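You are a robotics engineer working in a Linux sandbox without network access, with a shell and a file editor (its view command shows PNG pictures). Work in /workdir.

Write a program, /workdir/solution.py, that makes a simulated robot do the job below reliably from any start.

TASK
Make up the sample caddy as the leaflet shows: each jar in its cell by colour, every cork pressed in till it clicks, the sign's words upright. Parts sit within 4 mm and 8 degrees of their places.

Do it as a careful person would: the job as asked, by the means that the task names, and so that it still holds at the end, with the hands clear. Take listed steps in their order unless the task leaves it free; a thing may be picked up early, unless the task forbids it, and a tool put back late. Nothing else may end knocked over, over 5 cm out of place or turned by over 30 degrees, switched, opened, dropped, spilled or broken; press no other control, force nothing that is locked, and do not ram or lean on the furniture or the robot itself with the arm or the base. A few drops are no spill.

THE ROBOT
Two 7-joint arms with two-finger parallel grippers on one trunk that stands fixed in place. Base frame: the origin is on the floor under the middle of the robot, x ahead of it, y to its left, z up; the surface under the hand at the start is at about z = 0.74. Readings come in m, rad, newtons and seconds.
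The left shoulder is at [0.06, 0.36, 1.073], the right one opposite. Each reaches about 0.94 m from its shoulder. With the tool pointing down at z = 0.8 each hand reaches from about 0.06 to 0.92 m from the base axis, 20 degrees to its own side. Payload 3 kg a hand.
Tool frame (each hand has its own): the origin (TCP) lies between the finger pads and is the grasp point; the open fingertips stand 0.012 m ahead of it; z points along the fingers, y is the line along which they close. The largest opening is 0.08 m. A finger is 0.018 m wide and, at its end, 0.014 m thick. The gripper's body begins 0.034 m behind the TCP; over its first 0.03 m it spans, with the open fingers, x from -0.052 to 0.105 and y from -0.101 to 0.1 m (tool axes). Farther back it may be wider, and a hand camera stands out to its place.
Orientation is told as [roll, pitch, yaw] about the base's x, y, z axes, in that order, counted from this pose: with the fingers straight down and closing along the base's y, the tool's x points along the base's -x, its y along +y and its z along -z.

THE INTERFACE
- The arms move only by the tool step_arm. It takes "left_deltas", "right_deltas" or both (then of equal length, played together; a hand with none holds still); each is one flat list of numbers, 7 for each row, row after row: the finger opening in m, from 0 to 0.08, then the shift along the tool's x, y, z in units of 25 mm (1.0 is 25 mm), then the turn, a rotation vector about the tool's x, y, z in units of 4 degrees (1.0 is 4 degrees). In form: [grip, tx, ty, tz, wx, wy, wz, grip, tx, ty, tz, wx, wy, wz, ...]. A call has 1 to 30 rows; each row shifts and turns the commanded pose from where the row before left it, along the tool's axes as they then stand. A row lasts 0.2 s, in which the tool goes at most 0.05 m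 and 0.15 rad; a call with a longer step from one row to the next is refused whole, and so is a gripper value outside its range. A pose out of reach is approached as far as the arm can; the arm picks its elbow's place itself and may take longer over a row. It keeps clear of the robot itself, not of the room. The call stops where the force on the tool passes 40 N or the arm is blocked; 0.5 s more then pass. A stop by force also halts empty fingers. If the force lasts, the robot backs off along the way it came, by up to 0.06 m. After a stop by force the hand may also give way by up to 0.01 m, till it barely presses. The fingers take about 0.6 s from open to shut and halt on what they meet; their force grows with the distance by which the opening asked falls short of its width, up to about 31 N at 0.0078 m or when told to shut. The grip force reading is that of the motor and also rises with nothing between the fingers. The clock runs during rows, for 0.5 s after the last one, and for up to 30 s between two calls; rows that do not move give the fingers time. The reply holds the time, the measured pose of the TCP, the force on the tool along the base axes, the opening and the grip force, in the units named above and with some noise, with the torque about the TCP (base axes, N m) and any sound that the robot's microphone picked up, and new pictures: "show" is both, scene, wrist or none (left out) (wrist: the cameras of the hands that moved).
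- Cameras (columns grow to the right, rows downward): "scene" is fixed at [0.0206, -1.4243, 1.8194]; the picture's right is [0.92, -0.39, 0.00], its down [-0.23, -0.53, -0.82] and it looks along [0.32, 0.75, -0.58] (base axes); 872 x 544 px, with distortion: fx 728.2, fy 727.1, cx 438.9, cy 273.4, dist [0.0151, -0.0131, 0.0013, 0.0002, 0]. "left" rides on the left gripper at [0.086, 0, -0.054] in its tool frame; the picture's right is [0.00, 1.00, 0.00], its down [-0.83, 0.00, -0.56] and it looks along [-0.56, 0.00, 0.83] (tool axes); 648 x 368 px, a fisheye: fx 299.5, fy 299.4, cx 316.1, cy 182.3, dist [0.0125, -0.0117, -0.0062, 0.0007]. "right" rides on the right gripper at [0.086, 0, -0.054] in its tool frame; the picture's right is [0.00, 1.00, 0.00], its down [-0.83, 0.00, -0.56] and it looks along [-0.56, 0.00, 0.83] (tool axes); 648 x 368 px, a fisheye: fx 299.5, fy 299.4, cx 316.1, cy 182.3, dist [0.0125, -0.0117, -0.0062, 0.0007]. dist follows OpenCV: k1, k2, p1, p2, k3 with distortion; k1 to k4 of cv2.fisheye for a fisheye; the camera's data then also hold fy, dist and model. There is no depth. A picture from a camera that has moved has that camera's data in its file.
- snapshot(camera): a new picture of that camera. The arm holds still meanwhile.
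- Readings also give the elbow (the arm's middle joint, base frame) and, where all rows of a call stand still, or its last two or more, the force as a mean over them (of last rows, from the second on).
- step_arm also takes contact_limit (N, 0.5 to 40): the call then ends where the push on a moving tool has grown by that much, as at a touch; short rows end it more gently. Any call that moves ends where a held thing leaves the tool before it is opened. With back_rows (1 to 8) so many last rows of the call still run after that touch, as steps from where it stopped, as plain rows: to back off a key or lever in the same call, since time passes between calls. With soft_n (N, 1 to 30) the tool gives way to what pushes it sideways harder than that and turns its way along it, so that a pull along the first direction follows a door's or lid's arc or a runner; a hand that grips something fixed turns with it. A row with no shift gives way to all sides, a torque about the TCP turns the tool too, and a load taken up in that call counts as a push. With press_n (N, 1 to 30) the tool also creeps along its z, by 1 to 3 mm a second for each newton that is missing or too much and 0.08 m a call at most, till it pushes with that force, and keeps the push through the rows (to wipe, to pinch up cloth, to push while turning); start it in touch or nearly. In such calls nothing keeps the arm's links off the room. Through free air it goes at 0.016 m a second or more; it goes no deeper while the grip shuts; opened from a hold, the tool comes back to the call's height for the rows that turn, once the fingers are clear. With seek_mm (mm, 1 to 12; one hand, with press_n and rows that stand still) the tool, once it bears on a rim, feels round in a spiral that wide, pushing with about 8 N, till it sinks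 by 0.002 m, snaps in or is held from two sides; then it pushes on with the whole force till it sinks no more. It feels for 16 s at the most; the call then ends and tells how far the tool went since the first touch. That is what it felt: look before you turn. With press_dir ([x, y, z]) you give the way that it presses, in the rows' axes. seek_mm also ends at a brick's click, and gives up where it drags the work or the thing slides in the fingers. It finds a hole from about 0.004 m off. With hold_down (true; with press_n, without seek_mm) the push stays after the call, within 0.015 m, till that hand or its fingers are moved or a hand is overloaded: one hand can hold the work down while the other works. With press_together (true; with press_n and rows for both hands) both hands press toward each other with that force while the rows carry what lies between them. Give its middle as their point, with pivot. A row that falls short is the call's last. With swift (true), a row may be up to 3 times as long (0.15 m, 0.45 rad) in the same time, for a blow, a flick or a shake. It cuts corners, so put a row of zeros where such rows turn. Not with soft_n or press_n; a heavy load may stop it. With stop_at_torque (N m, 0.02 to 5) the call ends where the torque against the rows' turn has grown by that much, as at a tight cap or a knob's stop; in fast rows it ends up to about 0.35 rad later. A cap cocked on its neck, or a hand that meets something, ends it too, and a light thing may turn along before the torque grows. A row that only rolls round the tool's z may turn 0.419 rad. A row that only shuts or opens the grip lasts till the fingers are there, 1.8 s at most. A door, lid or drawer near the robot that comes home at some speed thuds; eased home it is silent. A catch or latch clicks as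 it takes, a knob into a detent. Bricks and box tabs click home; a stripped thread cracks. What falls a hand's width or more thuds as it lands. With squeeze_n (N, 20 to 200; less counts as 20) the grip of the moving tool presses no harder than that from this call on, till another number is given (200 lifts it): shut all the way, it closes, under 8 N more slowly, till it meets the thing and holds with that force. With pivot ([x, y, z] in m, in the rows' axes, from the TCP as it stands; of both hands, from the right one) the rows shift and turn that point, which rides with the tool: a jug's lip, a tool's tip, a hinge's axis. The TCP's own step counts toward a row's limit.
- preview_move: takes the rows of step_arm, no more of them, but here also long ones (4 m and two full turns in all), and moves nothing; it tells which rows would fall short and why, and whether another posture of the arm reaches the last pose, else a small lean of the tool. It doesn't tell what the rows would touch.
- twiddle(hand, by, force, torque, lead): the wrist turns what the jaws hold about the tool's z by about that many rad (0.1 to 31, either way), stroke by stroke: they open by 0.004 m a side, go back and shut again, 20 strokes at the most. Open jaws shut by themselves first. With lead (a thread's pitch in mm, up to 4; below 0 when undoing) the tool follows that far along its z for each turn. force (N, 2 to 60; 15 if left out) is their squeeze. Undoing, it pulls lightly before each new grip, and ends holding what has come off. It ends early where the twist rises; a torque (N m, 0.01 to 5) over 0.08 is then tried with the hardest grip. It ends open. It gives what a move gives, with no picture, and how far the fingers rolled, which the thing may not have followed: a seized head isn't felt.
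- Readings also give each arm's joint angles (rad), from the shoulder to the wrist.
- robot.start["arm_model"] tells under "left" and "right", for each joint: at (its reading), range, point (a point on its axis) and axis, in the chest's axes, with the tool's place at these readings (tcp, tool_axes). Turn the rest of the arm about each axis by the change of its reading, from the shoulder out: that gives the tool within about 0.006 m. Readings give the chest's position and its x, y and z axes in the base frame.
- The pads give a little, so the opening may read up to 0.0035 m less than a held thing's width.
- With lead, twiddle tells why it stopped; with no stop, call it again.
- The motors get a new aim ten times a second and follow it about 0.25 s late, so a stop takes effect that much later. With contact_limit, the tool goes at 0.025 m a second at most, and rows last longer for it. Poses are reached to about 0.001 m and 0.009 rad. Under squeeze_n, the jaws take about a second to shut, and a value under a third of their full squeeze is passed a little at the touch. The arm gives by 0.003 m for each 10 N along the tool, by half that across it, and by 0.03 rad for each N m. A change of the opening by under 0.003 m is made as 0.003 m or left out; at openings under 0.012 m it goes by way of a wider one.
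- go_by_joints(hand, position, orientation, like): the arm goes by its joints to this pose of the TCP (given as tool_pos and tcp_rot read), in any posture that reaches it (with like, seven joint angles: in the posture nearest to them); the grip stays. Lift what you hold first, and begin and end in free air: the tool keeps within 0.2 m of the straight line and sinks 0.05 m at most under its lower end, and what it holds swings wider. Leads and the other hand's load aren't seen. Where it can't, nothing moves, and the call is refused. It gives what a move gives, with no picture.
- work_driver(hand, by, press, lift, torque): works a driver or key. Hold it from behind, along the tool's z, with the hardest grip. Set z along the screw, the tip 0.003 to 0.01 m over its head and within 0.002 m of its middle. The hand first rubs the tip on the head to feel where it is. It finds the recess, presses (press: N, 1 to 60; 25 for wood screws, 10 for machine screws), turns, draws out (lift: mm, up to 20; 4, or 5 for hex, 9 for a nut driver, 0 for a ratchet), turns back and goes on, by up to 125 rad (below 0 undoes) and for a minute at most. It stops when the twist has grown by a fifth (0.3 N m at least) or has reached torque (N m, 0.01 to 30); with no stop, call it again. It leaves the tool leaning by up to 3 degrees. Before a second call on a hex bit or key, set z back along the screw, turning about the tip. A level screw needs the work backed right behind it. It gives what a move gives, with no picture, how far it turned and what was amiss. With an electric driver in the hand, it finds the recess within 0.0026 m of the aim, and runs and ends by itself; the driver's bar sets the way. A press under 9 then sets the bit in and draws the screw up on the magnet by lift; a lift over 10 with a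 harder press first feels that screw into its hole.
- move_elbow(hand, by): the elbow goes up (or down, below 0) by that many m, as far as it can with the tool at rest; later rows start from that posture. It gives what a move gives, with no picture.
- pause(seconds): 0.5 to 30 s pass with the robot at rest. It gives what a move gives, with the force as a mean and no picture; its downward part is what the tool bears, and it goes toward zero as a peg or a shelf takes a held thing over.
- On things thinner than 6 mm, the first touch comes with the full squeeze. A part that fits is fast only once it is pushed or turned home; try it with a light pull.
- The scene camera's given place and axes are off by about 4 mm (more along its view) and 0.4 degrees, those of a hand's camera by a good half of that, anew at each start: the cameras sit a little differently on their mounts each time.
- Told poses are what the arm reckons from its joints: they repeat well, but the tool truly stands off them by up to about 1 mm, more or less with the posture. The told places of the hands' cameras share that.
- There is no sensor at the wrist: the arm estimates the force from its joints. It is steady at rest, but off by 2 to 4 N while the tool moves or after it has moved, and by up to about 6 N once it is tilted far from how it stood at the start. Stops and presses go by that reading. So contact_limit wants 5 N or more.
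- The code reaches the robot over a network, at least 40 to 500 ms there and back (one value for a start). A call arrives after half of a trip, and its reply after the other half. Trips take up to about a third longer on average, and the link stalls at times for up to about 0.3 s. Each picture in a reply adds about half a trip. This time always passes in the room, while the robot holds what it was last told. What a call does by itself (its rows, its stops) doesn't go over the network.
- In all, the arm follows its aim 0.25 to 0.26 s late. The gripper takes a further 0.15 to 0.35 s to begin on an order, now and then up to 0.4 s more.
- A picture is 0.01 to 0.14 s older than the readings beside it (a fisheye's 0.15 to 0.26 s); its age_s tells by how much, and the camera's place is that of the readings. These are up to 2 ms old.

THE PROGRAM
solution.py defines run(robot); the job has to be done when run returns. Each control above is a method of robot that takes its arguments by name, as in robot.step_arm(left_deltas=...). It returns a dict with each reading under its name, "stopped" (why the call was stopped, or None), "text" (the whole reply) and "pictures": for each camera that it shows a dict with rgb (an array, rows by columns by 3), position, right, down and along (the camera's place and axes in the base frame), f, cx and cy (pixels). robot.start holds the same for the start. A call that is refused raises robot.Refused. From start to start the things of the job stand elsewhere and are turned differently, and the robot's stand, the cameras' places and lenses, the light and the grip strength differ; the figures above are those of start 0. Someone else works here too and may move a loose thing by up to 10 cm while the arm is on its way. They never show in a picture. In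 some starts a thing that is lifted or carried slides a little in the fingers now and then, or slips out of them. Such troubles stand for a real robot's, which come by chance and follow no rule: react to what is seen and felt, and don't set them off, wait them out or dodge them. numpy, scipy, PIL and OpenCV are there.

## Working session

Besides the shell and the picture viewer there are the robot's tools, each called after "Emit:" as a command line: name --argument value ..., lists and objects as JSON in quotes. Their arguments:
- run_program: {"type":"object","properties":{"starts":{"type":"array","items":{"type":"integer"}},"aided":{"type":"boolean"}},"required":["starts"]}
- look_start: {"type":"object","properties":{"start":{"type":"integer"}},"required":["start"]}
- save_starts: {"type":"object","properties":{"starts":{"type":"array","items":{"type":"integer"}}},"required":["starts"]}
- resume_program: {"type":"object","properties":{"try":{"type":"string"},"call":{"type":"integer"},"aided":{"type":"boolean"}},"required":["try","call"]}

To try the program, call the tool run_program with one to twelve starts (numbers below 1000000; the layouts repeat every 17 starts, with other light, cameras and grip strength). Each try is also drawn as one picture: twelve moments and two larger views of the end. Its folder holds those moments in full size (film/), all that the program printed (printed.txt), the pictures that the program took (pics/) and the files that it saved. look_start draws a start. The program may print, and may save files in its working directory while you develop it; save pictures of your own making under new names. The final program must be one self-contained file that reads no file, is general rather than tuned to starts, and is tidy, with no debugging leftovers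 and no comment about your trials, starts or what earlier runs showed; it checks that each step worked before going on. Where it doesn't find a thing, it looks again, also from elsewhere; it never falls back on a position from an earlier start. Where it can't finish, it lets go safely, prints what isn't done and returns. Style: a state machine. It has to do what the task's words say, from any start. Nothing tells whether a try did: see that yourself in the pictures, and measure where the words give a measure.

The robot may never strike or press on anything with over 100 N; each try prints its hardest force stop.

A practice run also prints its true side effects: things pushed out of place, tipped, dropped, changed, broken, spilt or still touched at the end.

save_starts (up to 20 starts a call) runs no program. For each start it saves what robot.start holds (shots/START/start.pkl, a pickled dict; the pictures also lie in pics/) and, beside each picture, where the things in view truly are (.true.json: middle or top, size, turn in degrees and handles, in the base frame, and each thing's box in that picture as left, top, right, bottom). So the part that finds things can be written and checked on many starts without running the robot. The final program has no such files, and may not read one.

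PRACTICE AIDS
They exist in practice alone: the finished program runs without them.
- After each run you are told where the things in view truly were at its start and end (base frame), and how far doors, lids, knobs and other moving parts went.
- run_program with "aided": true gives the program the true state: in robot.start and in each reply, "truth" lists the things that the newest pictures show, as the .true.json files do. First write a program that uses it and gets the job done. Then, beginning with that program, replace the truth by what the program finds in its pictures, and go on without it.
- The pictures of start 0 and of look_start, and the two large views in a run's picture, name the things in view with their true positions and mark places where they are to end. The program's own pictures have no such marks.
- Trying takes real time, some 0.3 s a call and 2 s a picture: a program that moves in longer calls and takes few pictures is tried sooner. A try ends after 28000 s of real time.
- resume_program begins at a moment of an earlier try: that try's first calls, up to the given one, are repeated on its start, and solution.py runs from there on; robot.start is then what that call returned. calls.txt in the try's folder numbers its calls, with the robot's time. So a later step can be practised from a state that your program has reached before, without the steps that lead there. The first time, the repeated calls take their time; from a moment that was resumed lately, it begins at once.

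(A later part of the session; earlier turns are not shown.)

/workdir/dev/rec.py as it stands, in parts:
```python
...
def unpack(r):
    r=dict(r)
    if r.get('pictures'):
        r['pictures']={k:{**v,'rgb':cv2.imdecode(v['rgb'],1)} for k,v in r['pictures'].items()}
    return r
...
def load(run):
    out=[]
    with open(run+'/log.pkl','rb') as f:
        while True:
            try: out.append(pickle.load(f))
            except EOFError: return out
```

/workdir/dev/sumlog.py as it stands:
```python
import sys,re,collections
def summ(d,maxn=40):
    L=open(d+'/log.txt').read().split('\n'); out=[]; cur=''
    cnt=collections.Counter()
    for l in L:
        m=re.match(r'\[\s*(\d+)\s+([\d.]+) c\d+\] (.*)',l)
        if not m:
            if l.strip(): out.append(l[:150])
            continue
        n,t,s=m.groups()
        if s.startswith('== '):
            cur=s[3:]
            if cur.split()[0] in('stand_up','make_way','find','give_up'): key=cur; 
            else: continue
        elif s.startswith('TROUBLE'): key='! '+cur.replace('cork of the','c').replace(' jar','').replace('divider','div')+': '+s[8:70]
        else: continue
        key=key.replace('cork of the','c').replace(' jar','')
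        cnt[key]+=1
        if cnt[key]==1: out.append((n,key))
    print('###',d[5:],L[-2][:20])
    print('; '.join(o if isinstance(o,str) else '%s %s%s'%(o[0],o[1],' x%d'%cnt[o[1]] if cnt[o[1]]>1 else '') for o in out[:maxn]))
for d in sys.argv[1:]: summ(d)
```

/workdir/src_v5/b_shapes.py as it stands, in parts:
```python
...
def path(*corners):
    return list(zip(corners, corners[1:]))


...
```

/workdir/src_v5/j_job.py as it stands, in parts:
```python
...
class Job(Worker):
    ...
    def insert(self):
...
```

Emit:
run_program --starts '[102,103,106,107,108,109,110,112,113,115,117,118]'

```text
start 102: the program ran to its end; ended at 950 s after 394 calls; force stops 0; side effects: none; picture: runs/018_start102/film.png
truly, at the start (base frame, m): sample caddy middle [0.655, -0.043, 0.762], turned 12.0 degrees; long divider middle [0.791, -0.272, 0.768], turned -90.0 degrees; short divider middle [0.746, -0.272, 0.768], turned -90.0 degrees; short divider middle [0.701, -0.272, 0.768], turned -90.0 degrees; sample jar middle [0.624, 0.237, 0.778], turned -80.0 degrees; sample jar middle [0.709, 0.365, 0.778], turned 70.0 degrees; sample jar middle [0.61, 0.387, 0.778], turned -141.0 degrees; sample jar middle [0.736, 0.165, 0.778], turned -15.0 degrees; sample jar middle [0.535, 0.061, 0.761], turned 175.0 degrees; sample jar middle [0.751, 0.258, 0.778], turned -90.0 degrees; sample spoon middle [0.786, -0.422, 0.802], turned -90.0 degrees; header sign middle [0.836, -0.272, 0.805], turned -90.0 degrees; cork stopper middle [0.411, -0.384, 0.751], turned 25.0 degrees; cork stopper middle [0.894, -0.285, 0.756], turned 64.0 degrees; cork stopper middle [0.458, -0.023, 0.751], turned -99.0 degrees; cork stopper middle [0.819, -0.081, 0.751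], turned 173.0 degrees
truly, at the end (base frame, m): sample caddy middle [0.407, -0.176, 0.762], turned -90.0 degrees; long divider middle [0.4, -0.16, 0.774], turned -90.0 degrees; short divider middle [0.4, -0.184, 0.774], turned 180.0 degrees; short divider middle [0.4, -0.135, 0.774], turned 180.0 degrees; sample jar middle [0.424, -0.111, 0.784], turned -80.0 degrees; sample jar middle [0.426, -0.16, 0.784], turned 70.0 degrees; sample jar middle [0.425, -0.209, 0.784], turned -141.0 degrees; sample jar middle [0.377, -0.11, 0.784], turned -16.0 degrees; sample jar middle [0.377, -0.16, 0.784], turned -100.0 degrees; sample jar middle [0.377, -0.21, 0.784], turned -93.0 degrees; sample spoon middle [0.399, -0.256, 0.808], turned -91.0 degrees; header sign middle [0.462, -0.161, 0.811], turned -90.0 degrees; cork stopper middle [0.377, -0.21, 0.816], turned 25.0 degrees; cork stopper middle [0.377, -0.11, 0.816], turned -90.0 degrees; cork stopper middle [0.424, -0.111, 0.816], turned -69.0 degrees; cork stopper middle [0.425, -0.209, 0.816], turned -173.0 degrees

start 103: the program ran to its end; ended at 913 s after 377 calls; force stops 0; side effects: none; picture: runs/018_start103/film.png
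truly, at the start (base frame, m): sample caddy middle [0.742, 0.167, 0.762], turned -177.0 degrees; long divider middle [0.791, -0.122, 0.768], turned -90.0 degrees; short divider middle [0.746, -0.122, 0.768], turned -90.0 degrees; short divider middle [0.701, -0.122, 0.768], turned -90.0 degrees; sample jar middle [0.642, 0.433, 0.778], turned -96.0 degrees; sample jar middle [0.762, 0.548, 0.778], turned 139.0 degrees; sample jar middle [0.563, 0.452, 0.778], turned 89.0 degrees; sample jar middle [0.787, 0.329, 0.778], turned -117.0 degrees; sample jar middle [0.696, 0.297, 0.778], turned 158.0 degrees; sample jar middle [0.808, 0.435, 0.778], turned -173.0 degrees; sample spoon middle [0.786, -0.272, 0.802], turned -90.0 degrees; header sign middle [0.836, -0.122, 0.805], turned -90.0 degrees; cork stopper middle [0.525, 0.185, 0.751], turned 129.0 degrees; cork stopper middle [0.795, 0.056, 0.751], turned 59.0 degrees; cork stopper middle [0.656, -0.35, 0.756], turned 171.0 degrees; cork stopper middle [0.654, 0.041, 0.751], turned 127.0 degrees
truly, at the end (base frame, m): sample caddy middle [0.401, 0.019, 0.762], turned -90.0 degrees; long divider middle [0.393, 0.035, 0.774], turned -90.0 degrees; short divider middle [0.393, 0.011, 0.774], turned -180.0 degrees; short divider middle [0.393, 0.06, 0.774], turned -180.0 degrees; sample jar middle [0.418, 0.085, 0.784], turned -96.0 degrees; sample jar middle [0.418, 0.036, 0.784], turned 139.0 degrees; sample jar middle [0.417, -0.014, 0.784], turned 78.0 degrees; sample jar middle [0.369, 0.085, 0.784], turned -118.0 degrees; sample jar middle [0.369, 0.035, 0.784], turned 158.0 degrees; sample jar middle [0.37, -0.014, 0.784], turned -173.0 degrees; sample spoon middle [0.393, -0.061, 0.808], turned -90.0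 degrees; header sign middle [0.455, 0.036, 0.811], turned -90.0 degrees; cork stopper middle [0.418, 0.036, 0.816], turned 129.0 degrees; cork stopper middle [0.37, -0.014, 0.816], turned 11.0 degrees; cork stopper middle [0.369, 0.035, 0.816], turned -93.0 degrees; cork stopper middle [0.417, -0.014, 0.816], turned 128.0 degrees

start 106: the program ran to its end; ended at 853 s after 365 calls; force stops 0; side effects: none; picture: runs/018_start106/film.png
truly, at the start (base frame, m): sample caddy middle [0.763, 0.049, 0.762], turned 167.0 degrees; long divider middle [0.841, -0.172, 0.768], turned -90.0 degrees; short divider middle [0.796, -0.172, 0.768], turned -90.0 degrees; short divider middle [0.751, -0.172, 0.768], turned -90.0 degrees; sample jar middle [0.634, 0.38, 0.778], turned -81.0 degrees; sample jar middle [0.809, 0.474, 0.778], turned 23.0 degrees; sample jar middle [0.727, 0.555, 0.761], turned 171.0 degrees; sample jar middle [0.801, 0.268, 0.778], turned -90.0 degrees; sample jar middle [0.594, 0.266, 0.778], turned -113.0 degrees; sample jar middle [0.821, 0.38, 0.778], turned 34.0 degrees; sample spoon middle [0.836, -0.322, 0.802], turned -90.0 degrees; header sign middle [0.886, -0.172, 0.805], turned -90.0 degrees; cork stopper middle [0.42, -0.154, 0.751], turned -174.0 degrees; cork stopper middle [0.551, -0.003, 0.751], turned 147.0 degrees; cork stopper middle [0.892, -0.368, 0.759], turned -153.0 degrees; cork stopper middle [0.655, -0.111, 0.759], turned 50.0 degrees
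truly, at the end (base frame, m): sample caddy middle [0.401, 0.021, 0.762], turned -90.0 degrees; long divider middle [0.393, 0.038, 0.774], turned -90.0 degrees; short divider middle [0.394, 0.013, 0.774], turned -180.0 degrees; short divider middle [0.394, 0.062, 0.774], turned -180.0 degrees; sample jar middle [0.42, 0.086, 0.784], turned -82.0 degrees; sample jar middle [0.419, 0.037, 0.784], turned 23.0 degrees; sample jar middle [0.42, -0.012, 0.784], turned 42.0 degrees; sample jar middle [0.37, 0.088, 0.784], turned -91.0 degrees; sample jar middle [0.37, 0.037, 0.784], turned -113.0 degrees; sample jar middle [0.368, -0.013, 0.784], turned 33.0 degrees; sample spoon middle [0.394, -0.059, 0.808], turned -91.0 degrees; header sign middle [0.457, 0.038, 0.811], turned -90.0 degrees; cork stopper middle [0.42, -0.012, 0.816], turned -174.0 degrees; cork stopper middle [0.419, 0.037, 0.816], turned 146.0 degrees; cork stopper middle [0.368, -0.013, 0.816], turned -140.0 degrees; cork stopper middle [0.42, 0.086, 0.816], turned 52.0 degrees

start 107: the program ran to its end; ended at 861 s after 348 calls; force stops 0; side effects: none; picture: runs/018_start107/film.png
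truly, at the start (base frame, m): sample caddy middle [0.714, 0.015, 0.762], turned -33.0 degrees; long divider middle [0.791, -0.222, 0.768], turned -90.0 degrees; short divider middle [0.746, -0.222, 0.768], turned -90.0 degrees; short divider middle [0.701, -0.222, 0.768], turned -90.0 degrees; sample jar middle [0.598, 0.286, 0.778], turned -26.0 degrees; sample jar middle [0.741, 0.454, 0.778], turned 84.0 degrees; sample jar middle [0.624, 0.45, 0.778], turned 85.0 degrees; sample jar middle [0.8, 0.214, 0.778], turned -100.0 degrees; sample jar middle [0.625, 0.164, 0.778], turned 96.0 degrees; sample jar middle [0.801, 0.28, 0.778], turned 12.0 degrees; sample spoon middle [0.786, -0.372, 0.802], turned -90.0 degrees; header sign middle [0.836, -0.222, 0.805], turned -90.0 degrees; cork stopper middle [0.608, -0.293, 0.759], turned -142.0 degrees; cork stopper middle [0.626, -0.139, 0.759], turned -7.0 degrees; cork stopper middle [0.884, -0.381, 0.756], turned -93.0 degrees; cork stopper middle [0.511, -0.177, 0.751], turned 86.0 degrees
truly, at the end (base frame, m): sample caddy middle [0.401, 0.02, 0.762], turned -90.0 degrees; long divider middle [0.394, 0.036, 0.774], turned -90.0 degrees; short divider middle [0.394, 0.011, 0.774], turned 180.0 degrees; short divider middle [0.394, 0.06, 0.774], turned 179.0 degrees; sample jar middle [0.42, 0.086, 0.784], turned -25.0 degrees; sample jar middle [0.419, 0.036, 0.784], turned 84.0 degrees; sample jar middle [0.419, -0.013, 0.784], turned 85.0 degrees; sample jar middle [0.371, 0.085, 0.784], turned -100.0 degrees; sample jar middle [0.37, 0.037, 0.784], turned 96.0 degrees; sample jar middle [0.37, -0.013, 0.784], turned 13.0 degrees; sample spoon middle [0.392, -0.06, 0.808], turned -90.0 degrees; header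 sign middle [0.457, 0.036, 0.811], turned -90.0 degrees; cork stopper middle [0.37, 0.037, 0.816], turned -141.0 degrees; cork stopper middle [0.42, 0.086, 0.816], turned -8.0 degrees; cork stopper middle [0.371, 0.085, 0.816], turned 5.0 degrees; cork stopper middle [0.419, -0.013, 0.816], turned 55.0 degrees

start 108: the program ran to its end; ended at 940 s after 365 calls; force stops 0; side effects: none; picture: runs/018_start108/film.png
truly, at the start (base frame, m): sample caddy middle [0.729, 0.013, 0.762], turned 171.0 degrees; long divider middle [0.791, -0.222, 0.768], turned -90.0 degrees; short divider middle [0.746, -0.222, 0.768], turned -90.0 degrees; short divider middle [0.701, -0.222, 0.768], turned -90.0 degrees; sample jar middle [0.611, 0.322, 0.778], turned 35.0 degrees; sample jar middle [0.796, 0.505, 0.761], turned -177.0 degrees; sample jar middle [0.665, 0.395, 0.778], turned -36.0 degrees; sample jar middle [0.758, 0.186, 0.778], turned -54.0 degrees; sample jar middle [0.663, 0.237, 0.778], turned 8.0 degrees; sample jar middle [0.818, 0.313, 0.778], turned 161.0 degrees; sample spoon middle [0.786, -0.372, 0.802], turned -90.0 degrees; header sign middle [0.836, -0.222, 0.805], turned -90.0 degrees; cork stopper middle [0.893, -0.42, 0.756], turned 111.0 degrees; cork stopper middle [0.578, -0.382, 0.759], turned -85.0 degrees; cork stopper middle [0.704, -0.344, 0.759], turned 79.0 degrees; cork stopper middle [0.567, 0.031, 0.751], turned -24.0 degrees
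truly, at the end (base frame, m): sample caddy middle [0.4, 0.021, 0.762], turned -90.0 degrees; long divider middle [0.393, 0.038, 0.774], turned -90.0 degrees; short divider middle [0.393, 0.013, 0.774], turned 180.0 degrees; short divider middle [0.392, 0.062, 0.774], turned 180.0 degrees; sample jar middle [0.418, 0.087, 0.784], turned 35.0 degrees; sample jar middle [0.418, 0.038, 0.784], turned 54.0 degrees; sample jar middle [0.417, -0.01, 0.784], turned -35.0 degrees; sample jar middle [0.368, 0.087, 0.784], turned -54.0 degrees; sample jar middle [0.368, 0.037, 0.784], turned 8.0 degrees; sample jar middle [0.368, -0.01, 0.784], turned 161.0 degrees; sample spoon middle [0.392, -0.058, 0.808], turned -90.0 degrees; header sign middle [0.456, 0.038, 0.811], turned -90.0 degrees; cork stopper middle [0.368, 0.087, 0.816], turned 96.0 degrees; cork stopper middle [0.368, 0.037, 0.816], turned -85.0 degrees; cork stopper middle [0.368, -0.01, 0.816], turned 64.0 degrees; cork stopper middle [0.418, 0.038, 0.816], turned -24.0 degrees

start 109: the program ran to its end; ended at 920 s after 381 calls; force stops 0; side effects: none; picture: runs/018_start109/film.png
truly, at the start (base frame, m): sample caddy middle [0.765, -0.029, 0.762], turned -109.0 degrees; long divider middle [0.841, -0.272, 0.768], turned -90.0 degrees; short divider middle [0.796, -0.272, 0.768], turned -90.0 degrees; short divider middle [0.751, -0.272, 0.768], turned -90.0 degrees; sample jar middle [0.639, 0.321, 0.778], turned 51.0 degrees; sample jar middle [0.859, 0.372, 0.778], turned 98.0 degrees; sample jar middle [0.667, 0.462, 0.77], turned 165.0 degrees; sample jar middle [0.785, 0.165, 0.778], turned -64.0 degrees; sample jar middle [0.64, 0.166, 0.778], turned 89.0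 degrees; sample jar middle [0.801, 0.258, 0.778], turned -90.0 degrees; sample spoon middle [0.836, -0.422, 0.802], turned -90.0 degrees; header sign middle [0.886, -0.272, 0.805], turned -90.0 degrees; cork stopper middle [0.52, -0.345, 0.751], turned -130.0 degrees; cork stopper middle [0.541, -0.255, 0.751], turned 123.0 degrees; cork stopper middle [0.594, -0.11, 0.751], turned 93.0 degrees; cork stopper middle [0.847, -0.503, 0.751], turned -150.0 degrees
truly, at the end (base frame, m): sample caddy middle [0.399, 0.016, 0.762], turned -90.0 degrees; long divider middle [0.391, 0.032, 0.774], turned -90.0 degrees; short divider middle [0.391, 0.008, 0.774], turned -179.0 degrees; short divider middle [0.391, 0.057, 0.774], turned -180.0 degrees; sample jar middle [0.415, 0.082, 0.784], turned 52.0 degrees; sample jar middle [0.415, 0.033, 0.784], turned 98.0 degrees; sample jar middle [0.417, -0.018, 0.784], turned 165.0 degrees; sample jar middle [0.366, 0.08, 0.784], turned -64.0 degrees; sample jar middle [0.368, 0.032, 0.784], turned 87.0 degrees; sample jar middle [0.368, -0.018, 0.784], turned -88.0 degrees; sample spoon middle [0.392, -0.064, 0.808], turned -88.0 degrees; header sign middle [0.453, 0.033, 0.811], turned -90.0 degrees; cork stopper middle [0.368, 0.032, 0.816], turned -178.0 degrees; cork stopper middle [0.415, 0.082, 0.816], turned 73.0 degrees; cork stopper middle [0.417, -0.018, 0.816], turned 95.0 degrees; cork stopper middle [0.415, 0.033, 0.816], turned -119.0 degrees

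start 110: the program ran to its end; ended at 857 s after 379 calls; force stops 0; side effects: none; picture: runs/018_start110/film.png
truly, at the start (base frame, m): sample caddy middle [0.751, 0.069, 0.762], turned 145.0 degrees; long divider middle [0.841, -0.172, 0.768], turned -90.0 degrees; short divider middle [0.796, -0.172, 0.768], turned -90.0 degrees; short divider middle [0.751, -0.172, 0.768], turned -90.0 degrees; sample jar middle [0.613, 0.378, 0.778], turned -132.0 degrees; sample jar middle [0.806, 0.479, 0.778], turned 77.0 degrees; sample jar middle [0.686, 0.53, 0.77], turned 64.0 degrees; sample jar middle [0.788, 0.306, 0.778], turned 48.0 degrees; sample jar middle [0.608, 0.27, 0.778], turned -136.0 degrees; sample jar middle [0.833, 0.386, 0.778], turned -60.0 degrees; sample spoon middle [0.836, -0.322, 0.802], turned -90.0 degrees; header sign middle [0.886, -0.172, 0.805], turned -90.0 degrees; cork stopper middle [0.583, 0.006, 0.751], turned 45.0 degrees; cork stopper middle [0.599, -0.324, 0.759], turned -124.0 degrees; cork stopper middle [0.609, -0.109, 0.759], turned -11.0 degrees; cork stopper middle [0.688, -0.162, 0.759], turned -22.0 degrees
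truly, at the end (base frame, m): sample caddy middle [0.4, 0.019, 0.762], turned -90.0 degrees; long divider middle [0.393, 0.036, 0.774], turned -90.0 degrees; short divider middle [0.393, 0.011, 0.774], turned -180.0 degrees; short divider middle [0.393, 0.06, 0.774], turned 180.0 degrees; sample jar middle [0.418, 0.086, 0.784], turned -140.0 degrees; sample jar middle [0.417, 0.036, 0.784], turned 77.0 degrees; sample jar middle [0.418, -0.014, 0.784], turned 65.0 degrees; sample jar middle [0.37, 0.085, 0.784], turned 48.0 degrees; sample jar middle [0.37, 0.035, 0.784], turned -131.0 degrees; sample jar middle [0.368, -0.013, 0.784], turned -59.0 degrees; sample spoon middle [0.392, -0.061, 0.808], turned -90.0 degrees; header sign middle [0.455, 0.036, 0.811], turned -90.0 degrees; cork stopper middle [0.417, 0.036, 0.816], turned 45.0 degrees; cork stopper middle [0.37, 0.035, 0.816], turned -136.0 degrees; cork stopper middle [0.368, -0.013, 0.816], turned -13.0 degrees; cork stopper middle [0.418, 0.086, 0.816], turned -22.0 degrees

start 112: the program ran to its end; ended at 919 s after 376 calls; force stops 0; side effects: none; picture: runs/018_start112/film.png
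truly, at the start (base frame, m): sample caddy middle [0.721, 0.005, 0.762], turned -98.0 degrees; long divider middle [0.791, -0.222, 0.768], turned -90.0 degrees; short divider middle [0.746, -0.222, 0.768], turned -90.0 degrees; short divider middle [0.701, -0.222, 0.768], turned -90.0 degrees; sample jar middle [0.58, 0.273, 0.778], turned -90.0 degrees; sample jar middle [0.771, 0.376, 0.778], turned 26.0 degrees; sample jar middle [0.587, 0.384, 0.778], turned -150.0 degrees; sample jar middle [0.777, 0.238, 0.778], turned 67.0 degrees; sample jar middle [0.609, 0.204, 0.778], turned 20.0 degrees; sample jar middle [0.751, 0.308, 0.778], turned -90.0 degrees; sample spoon middle [0.786, -0.372, 0.802], turned -90.0 degrees; header sign middle [0.836, -0.222, 0.805], turned -90.0 degrees; cork stopper middle [0.926, -0.236, 0.751], turned -51.0 degrees; cork stopper middle [0.775, -0.436, 0.755], turned -140.0 degrees; cork stopper middle [0.907, -0.324, 0.751], turned 38.0 degrees; cork stopper middle [0.729, -0.336, 0.759], turned -3.0 degrees
truly, at the end (base frame, m): sample caddy middle [0.401, 0.019, 0.762], turned -90.0 degrees; long divider middle [0.393, 0.035, 0.774], turned -90.0 degrees; short divider middle [0.393, 0.01, 0.774], turned -180.0 degrees; short divider middle [0.393, 0.059, 0.774], turned -180.0 degrees; sample jar middle [0.418, 0.085, 0.784], turned -90.0 degrees; sample jar middle [0.419, 0.034, 0.784], turned 26.0 degrees; sample jar middle [0.418, -0.014, 0.784], turned -150.0 degrees; sample jar middle [0.37, 0.084, 0.784], turned 68.0 degrees; sample jar middle [0.369, 0.035, 0.784], turned 18.0 degrees; sample jar middle [0.369, -0.013, 0.784], turned -90.0 degrees; sample spoon middle [0.393, -0.061, 0.808], turned -89.0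 degrees; header sign middle [0.455, 0.035, 0.811], turned -90.0 degrees; cork stopper middle [0.37, 0.084, 0.816], turned -6.0 degrees; cork stopper middle [0.369, 0.035, 0.816], turned 39.0 degrees; cork stopper middle [0.419, 0.034, 0.816], turned -12.0 degrees; cork stopper middle [0.369, -0.013, 0.816], turned 12.0 degrees

start 113: the program ran to its end; ended at 836 s after 363 calls; force stops 0; side effects: none; picture: runs/018_start113/film.png
truly, at the start (base frame, m): sample caddy middle [0.709, 0.06, 0.762], turned -5.0 degrees; long divider middle [0.841, -0.222, 0.768], turned -90.0 degrees; short divider middle [0.796, -0.222, 0.768], turned -90.0 degrees; short divider middle [0.751, -0.222, 0.768], turned -90.0 degrees; sample jar middle [0.647, 0.377, 0.778], turned -122.0 degrees; sample jar middle [0.854, 0.44, 0.778], turned 133.0 degrees; sample jar middle [0.628, 0.472, 0.775], turned -163.0 degrees; sample jar middle [0.792, 0.18, 0.778], turned -97.0 degrees; sample jar middle [0.61, 0.277, 0.778], turned 101.0 degrees; sample jar middle [0.811, 0.31, 0.778], turned 83.0 degrees; sample spoon middle [0.836, -0.372, 0.802], turned -90.0 degrees; header sign middle [0.886, -0.222, 0.805], turned -90.0 degrees; cork stopper middle [0.771, -0.402, 0.759], turned 70.0 degrees; cork stopper middle [0.547, -0.224, 0.751], turned 116.0 degrees; cork stopper middle [0.794, -0.47, 0.751], turned -32.0 degrees; cork stopper middle [0.568, 0.124, 0.751], turned 167.0 degrees
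truly, at the end (base frame, m): sample caddy middle [0.402, 0.019, 0.762], turned -90.0 degrees; long divider middle [0.394, 0.035, 0.774], turned -90.0 degrees; short divider middle [0.394, 0.01, 0.774], turned 180.0 degrees; short divider middle [0.394, 0.059, 0.774], turned 180.0 degrees; sample jar middle [0.42, 0.084, 0.784], turned -121.0 degrees; sample jar middle [0.42, 0.034, 0.784], turned 133.0 degrees; sample jar middle [0.42, -0.013, 0.784], turned -152.0 degrees; sample jar middle [0.371, 0.084, 0.784], turned -98.0 degrees; sample jar middle [0.369, 0.035, 0.784], turned 101.0 degrees; sample jar middle [0.369, -0.014, 0.784], turned 83.0 degrees; sample spoon middle [0.394, -0.061, 0.808], turned -90.0 degrees; header sign middle [0.456, 0.035, 0.811], turned -90.0 degrees; cork stopper middle [0.369, -0.014, 0.816], turned 69.0 degrees; cork stopper middle [0.42, 0.084, 0.816], turned 71.0 degrees; cork stopper middle [0.42, 0.034, 0.816], turned -32.0 degrees; cork stopper middle [0.42, -0.013, 0.816], turned 167.0 degrees

start 115: the program ran to its end; ended at 931 s after 358 calls; force stops 0; side effects: none; picture: runs/018_start115/film.png
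truly, at the start (base frame, m): sample caddy middle [0.707, 0.112, 0.762], turned 49.0 degrees; long divider middle [0.791, -0.122, 0.768], turned -90.0 degrees; short divider middle [0.746, -0.122, 0.768], turned -90.0 degrees; short divider middle [0.701, -0.122, 0.768], turned -90.0 degrees; sample jar middle [0.532, 0.363, 0.778], turned -5.0 degrees; sample jar middle [0.751, 0.498, 0.778], turned -90.0 degrees; sample jar middle [0.554, 0.54, 0.778], turned 77.0 degrees; sample jar middle [0.762, 0.286, 0.778], turned -55.0 degrees; sample jar middle [0.688, 0.344, 0.778], turned -94.0 degrees; sample jar middle [0.749, 0.42, 0.778], turned 52.0 degrees; sample spoon middle [0.786, -0.272, 0.802], turned -90.0 degrees; header sign middle [0.836, -0.122, 0.805], turned -90.0 degrees; cork stopper middle [0.621, -0.246, 0.759], turned -17.0 degrees; cork stopper middle [0.623, -0.317, 0.759], turned -49.0 degrees; cork stopper middle [0.489, -0.026, 0.751], turned 119.0 degrees; cork stopper middle [0.488, 0.187, 0.751], turned -175.0 degrees
truly, at the end (base frame, m): sample caddy middle [0.391, 0.02, 0.762], turned -90.0 degrees; long divider middle [0.383, 0.036, 0.774], turned -90.0 degrees; short divider middle [0.384, 0.011, 0.774], turned -180.0 degrees; short divider middle [0.384, 0.06, 0.774], turned -180.0 degrees; sample jar middle [0.409, 0.086, 0.784], turned -5.0 degrees; sample jar middle [0.408, 0.037, 0.784], turned -90.0 degrees; sample jar middle [0.407, -0.014, 0.784], turned 78.0 degrees; sample jar middle [0.359, 0.086, 0.784], turned -56.0 degrees; sample jar middle [0.359, 0.036, 0.784], turned -94.0 degrees; sample jar middle [0.359, -0.012, 0.784], turned 52.0 degrees; sample spoon middle [0.384, -0.061, 0.808], turned -89.0 degrees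; header sign middle [0.446, 0.036, 0.811], turned -90.0 degrees; cork stopper middle [0.359, 0.036, 0.816], turned -16.0 degrees; cork stopper middle [0.359, -0.012, 0.816], turned -49.0 degrees; cork stopper middle [0.407, -0.014, 0.816], turned 88.0 degrees; cork stopper middle [0.408, 0.037, 0.816], turned -174.0 degrees

start 117: the program ran to its end; ended at 1048 s after 413 calls; force stops 0; side effects: none; picture: runs/018_start117/film.png
truly, at the start (base frame, m): sample caddy middle [0.746, 0.068, 0.762], turned -90.0 degrees; long divider middle [0.841, -0.172, 0.768], turned -90.0 degrees; short divider middle [0.796, -0.172, 0.768], turned -90.0 degrees; short divider middle [0.751, -0.172, 0.768], turned -90.0 degrees; sample jar middle [0.621, 0.423, 0.778], turned -155.0 degrees; sample jar middle [0.839, 0.47, 0.778], turned 104.0 degrees; sample jar middle [0.718, 0.476, 0.778], turned 52.0 degrees; sample jar middle [0.767, 0.216, 0.778], turned -52.0 degrees; sample jar middle [0.618, 0.228, 0.778], turned -40.0 degrees; sample jar middle [0.806, 0.387, 0.778], turned -91.0 degrees; sample spoon middle [0.836, -0.322, 0.802], turned -90.0 degrees; header sign middle [0.886, -0.172, 0.805], turned -90.0 degrees; cork stopper middle [0.776, -0.052, 0.756], turned -172.0 degrees; cork stopper middle [0.713, -0.156, 0.759], turned -113.0 degrees; cork stopper middle [0.583, 0.007, 0.751], turned -78.0 degrees; cork stopper middle [0.537, -0.076, 0.751], turned -80.0 degrees
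truly, at the end (base frame, m): sample caddy middle [0.401, 0.018, 0.762], turned -90.0 degrees; long divider middle [0.393, 0.034, 0.774], turned -90.0 degrees; short divider middle [0.393, 0.01, 0.774], turned -180.0 degrees; short divider middle [0.393, 0.058, 0.774], turned -180.0 degrees; sample jar middle [0.418, 0.082, 0.784], turned -155.0 degrees; sample jar middle [0.418, 0.034, 0.784], turned 104.0 degrees; sample jar middle [0.418, -0.014, 0.784], turned 53.0 degrees; sample jar middle [0.369, 0.084, 0.784], turned -53.0 degrees; sample jar middle [0.37, 0.033, 0.784], turned -45.0 degrees; sample jar middle [0.37, -0.015, 0.784], turned -92.0 degrees; sample spoon middle [0.393, -0.062, 0.808], turned -90.0 degrees; header sign middle [0.455, 0.035, 0.811], turned -90.0 degrees; cork stopper middle [0.37, 0.033, 0.816], turned 119.0 degrees; cork stopper middle [0.369, 0.084, 0.816], turned 40.0 degrees; cork stopper middle [0.418, -0.014, 0.816], turned -77.0 degrees; cork stopper middle [0.418, 0.034, 0.816], turned -110.0 degrees

start 118: the program ran to its end; ended at 816 s after 370 calls; force stops 0; side effects: none; picture: runs/018_start118/film.png
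truly, at the start (base frame, m): sample caddy middle [0.776, 0.095, 0.762], turned 178.0 degrees; long divider middle [0.891, -0.172, 0.768], turned -90.0 degrees; short divider middle [0.846, -0.172, 0.768], turned -90.0 degrees; short divider middle [0.801, -0.172, 0.768], turned -90.0 degrees; sample jar middle [0.681, 0.358, 0.778], turned -77.0 degrees; sample jar middle [0.851, 0.507, 0.778], turned 47.0 degrees; sample jar middle [0.65, 0.429, 0.778], turned 81.0 degrees; sample jar middle [0.838, 0.235, 0.778], turned -2.0 degrees; sample jar middle [0.675, 0.247, 0.778], turned 9.0 degrees; sample jar middle [0.851, 0.358, 0.778], turned -90.0 degrees; sample spoon middle [0.886, -0.322, 0.802], turned -90.0 degrees; header sign middle [0.936, -0.172, 0.805], turned -90.0 degrees; cork stopper middle [0.648, -0.131, 0.759], turned 127.0 degrees; cork stopper middle [0.782, -0.304, 0.759], turned 72.0 degrees; cork stopper middle [0.544, -0.064, 0.751], turned 105.0 degrees; cork stopper middle [0.665, -0.045, 0.756], turned 179.0 degrees
truly, at the end (base frame, m): sample caddy middle [0.44, 0.02, 0.762], turned -90.0 degrees; long divider middle [0.432, 0.036, 0.774], turned -90.0 degrees; short divider middle [0.432, 0.011, 0.774], turned 180.0 degrees; short divider middle [0.433, 0.061, 0.774], turned 180.0 degrees; sample jar middle [0.458, 0.085, 0.784], turned -77.0 degrees; sample jar middle [0.457, 0.037, 0.784], turned 47.0 degrees; sample jar middle [0.457, -0.013, 0.784], turned 95.0 degrees; sample jar middle [0.408, 0.085, 0.784], turned -2.0 degrees; sample jar middle [0.409, 0.036, 0.784], turned 9.0 degrees; sample jar middle [0.408, -0.012, 0.784], turned -93.0 degrees; sample spoon middle [0.431, -0.061, 0.808], turned -90.0 degrees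; header sign middle [0.497, 0.036, 0.811], turned -90.0 degrees; cork stopper middle [0.408, -0.012, 0.816], turned 127.0 degrees; cork stopper middle [0.408, 0.085, 0.816], turned 71.0 degrees; cork stopper middle [0.457, -0.013, 0.816], turned 103.0 degrees; cork stopper middle [0.409, 0.036, 0.816], turned 165.0 degrees
```

```bash
cd /workdir; python3 dev/sumlog.py runs/018_start* | cut -c1-260; ls runs/018_start102 runs/018_start102/film; cat runs/018_start*/printed.txt | head -30
```

```text
### 018_start102 [394 950.3 c113] END
161 stand_up orange; 189 find c red; 288 make_way c purple; 305 stand_up c purple x2; 366 ! insert sign: the sign does not go in
### 018_start103 [377 913.3 c77] END
108 ! insert red: the red has slipped out of the fingers; 109 find red; 183 find c red; 252 stand_up c blue; 279 stand_up c orange; 309 stand_up c purple x2
### 018_start106 [365 853.0 c67] END
121 stand_up red; 200 find c red; 269 stand_up c blue
### 018_start107 [348 860.7 c73] END
175 find c red; 274 make_way c purple; 282 stand_up c purple x2
### 018_start108 [365 940.3 c105] END
125 stand_up yellow; 193 find c red; 292 make_way c purple; 303 stand_up c purple x2
### 018_start109 [381 919.6 c89] END
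184 find c red; 284 make_way c purple; 301 stand_up c purple x2
### 018_start110 [379 857.3 c94] END
76 ! insert first short div: the first short divider has slid in the fingers; 197 find c red; 296 make_way c purple; 304 stand_up c purple x2
### 018_start112 [376 918.9 c80] END
175 find c red; 210 stand_up c yellow; 271 stand_up c orange; 292 make_way c purple; 308 stand_up c purple
### 018_start113 [363 836.3 c71] END
124 stand_up red; 200 find c red; 286 stand_up c orange
### 018_start115 [358 930.9 c106] END
182 find c red; 281 make_way c purple; 292 ! make_way c purple: the c purple offers no grip; 293 find c purple
### 018_start117 [413 1047.7 c101] EN
164 ! insert orange: the orange has slipped out of the fingers; 165 find orange; 191 find c red; 278 ! insert c orange: the c orange has slipped out of the fingers; 279 find c orange; 287 stand_up c orange x2; 330 stand_up c purple x3
### 018_start118 [370 816.4 c73] END
184 find c red; 277 stand_up c orange x2
runs/018_start102:
calls.txt
film
film.png
log.pkl
log.txt
pics
printed.txt
solution.py

runs/018_start102/film:
00_0s.png
01_43s.png
02_88s.png
03_116s.png
04_163s.png
05_226s.png
06_320s.png
07_444s.png
08_614s.png
09_721s.png
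10_846s.png
11_950s.png
```

View /workdir/runs/018_start117/film.png

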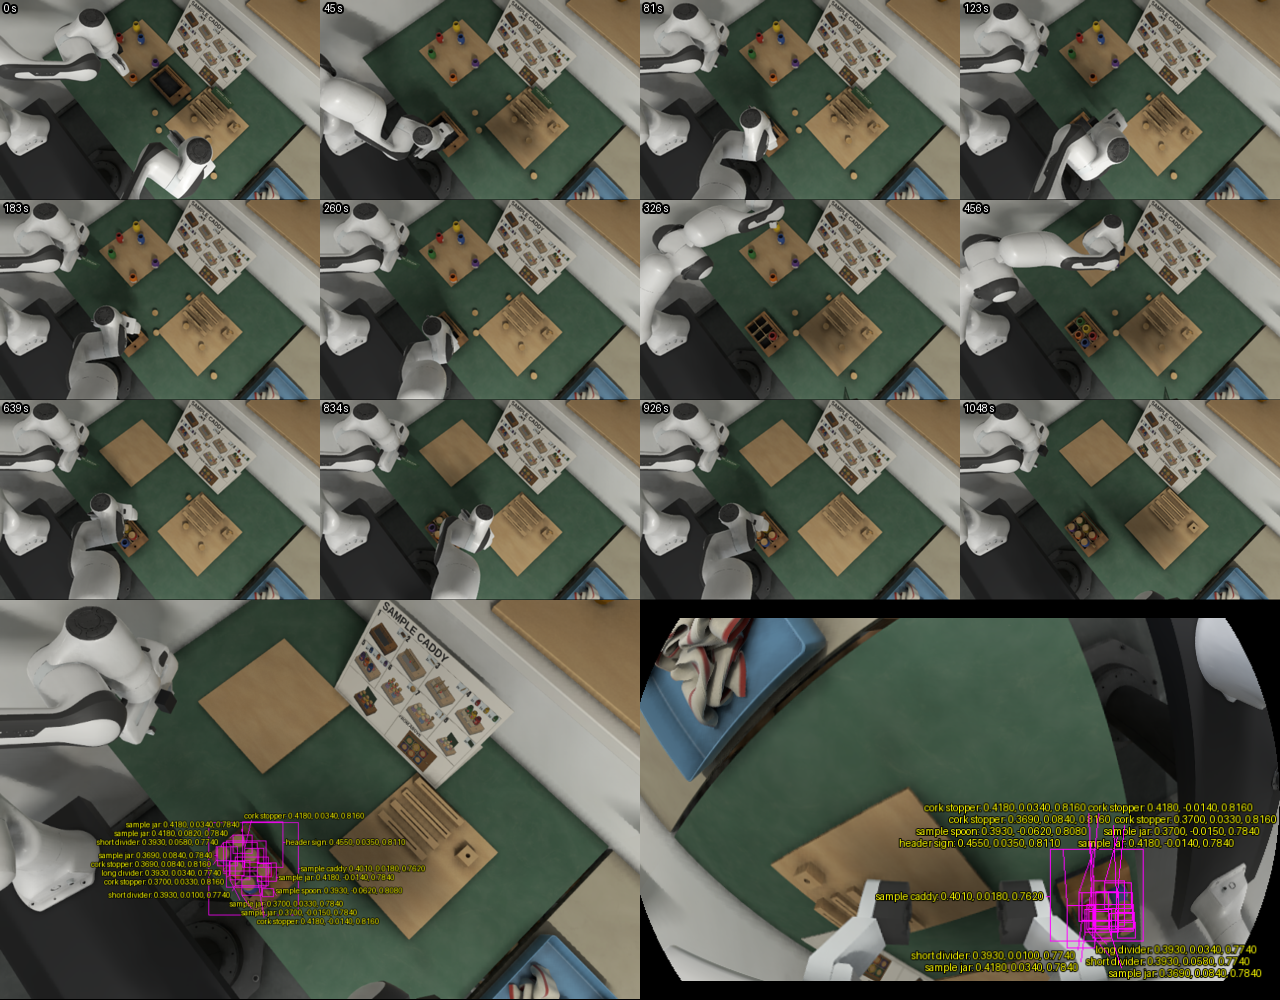

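```bash
cd /workdir; cat > dev/endcheck.py <<'E'
"""dev: snaps per run + montage of the last close look"""
import sys; sys.path.insert(0,'/workdir/dev')
from rec import load,unpack
import numpy as np, cv2, re
ims=[]
for run in sys.argv[1:]:
    L=load(run); txt=[l[2].get('text','') for l in L]
    sounds=[t.partition('heard:')[2].split('\n')[0].strip() for t in txt if 'heard:' in t]
    import collections
    print(run,collections.Counter(sounds),open(run+'/printed.txt').read().strip()[:200])
    last=[l for l in L if l[2].get('pictures')][-1]
    im=list(unpack(last[2])['pictures'].values())[0]['rgb'][:,:,::-1].copy()
    im=im[:,110:540]; im=np.ascontiguousarray(im); cv2.putText(im,run[-3:],(5,20),0,.7,(0,255,255),2); ims.append(im)
while len(ims)%4: ims.append(ims[0]*0)
cv2.imwrite('/workdir/v/a.png',np.vstack([np.hstack(ims[i:i+4]) for i in range(0,len(ims),4)]))
E
python3 dev/endcheck.py runs/018_start*
```

```text
runs/018_start102 Counter({'snap': 6}) 
runs/018_start103 Counter({'snap': 6}) 
runs/018_start106 Counter({'snap': 6}) 
runs/018_start107 Counter({'snap': 6}) 
runs/018_start108 Counter({'snap': 6}) 
runs/018_start109 Counter({'snap': 6}) 
runs/018_start110 Counter({'snap': 6}) 
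runs/018_start112 Counter({'snap': 6}) 
runs/018_start113 Counter({'snap': 6}) 
runs/018_start115 Counter({'snap': 6}) 
runs/018_start117 Counter({'snap': 6, 'thud': 1}) 
runs/018_start118 Counter({'snap': 6}) 
```

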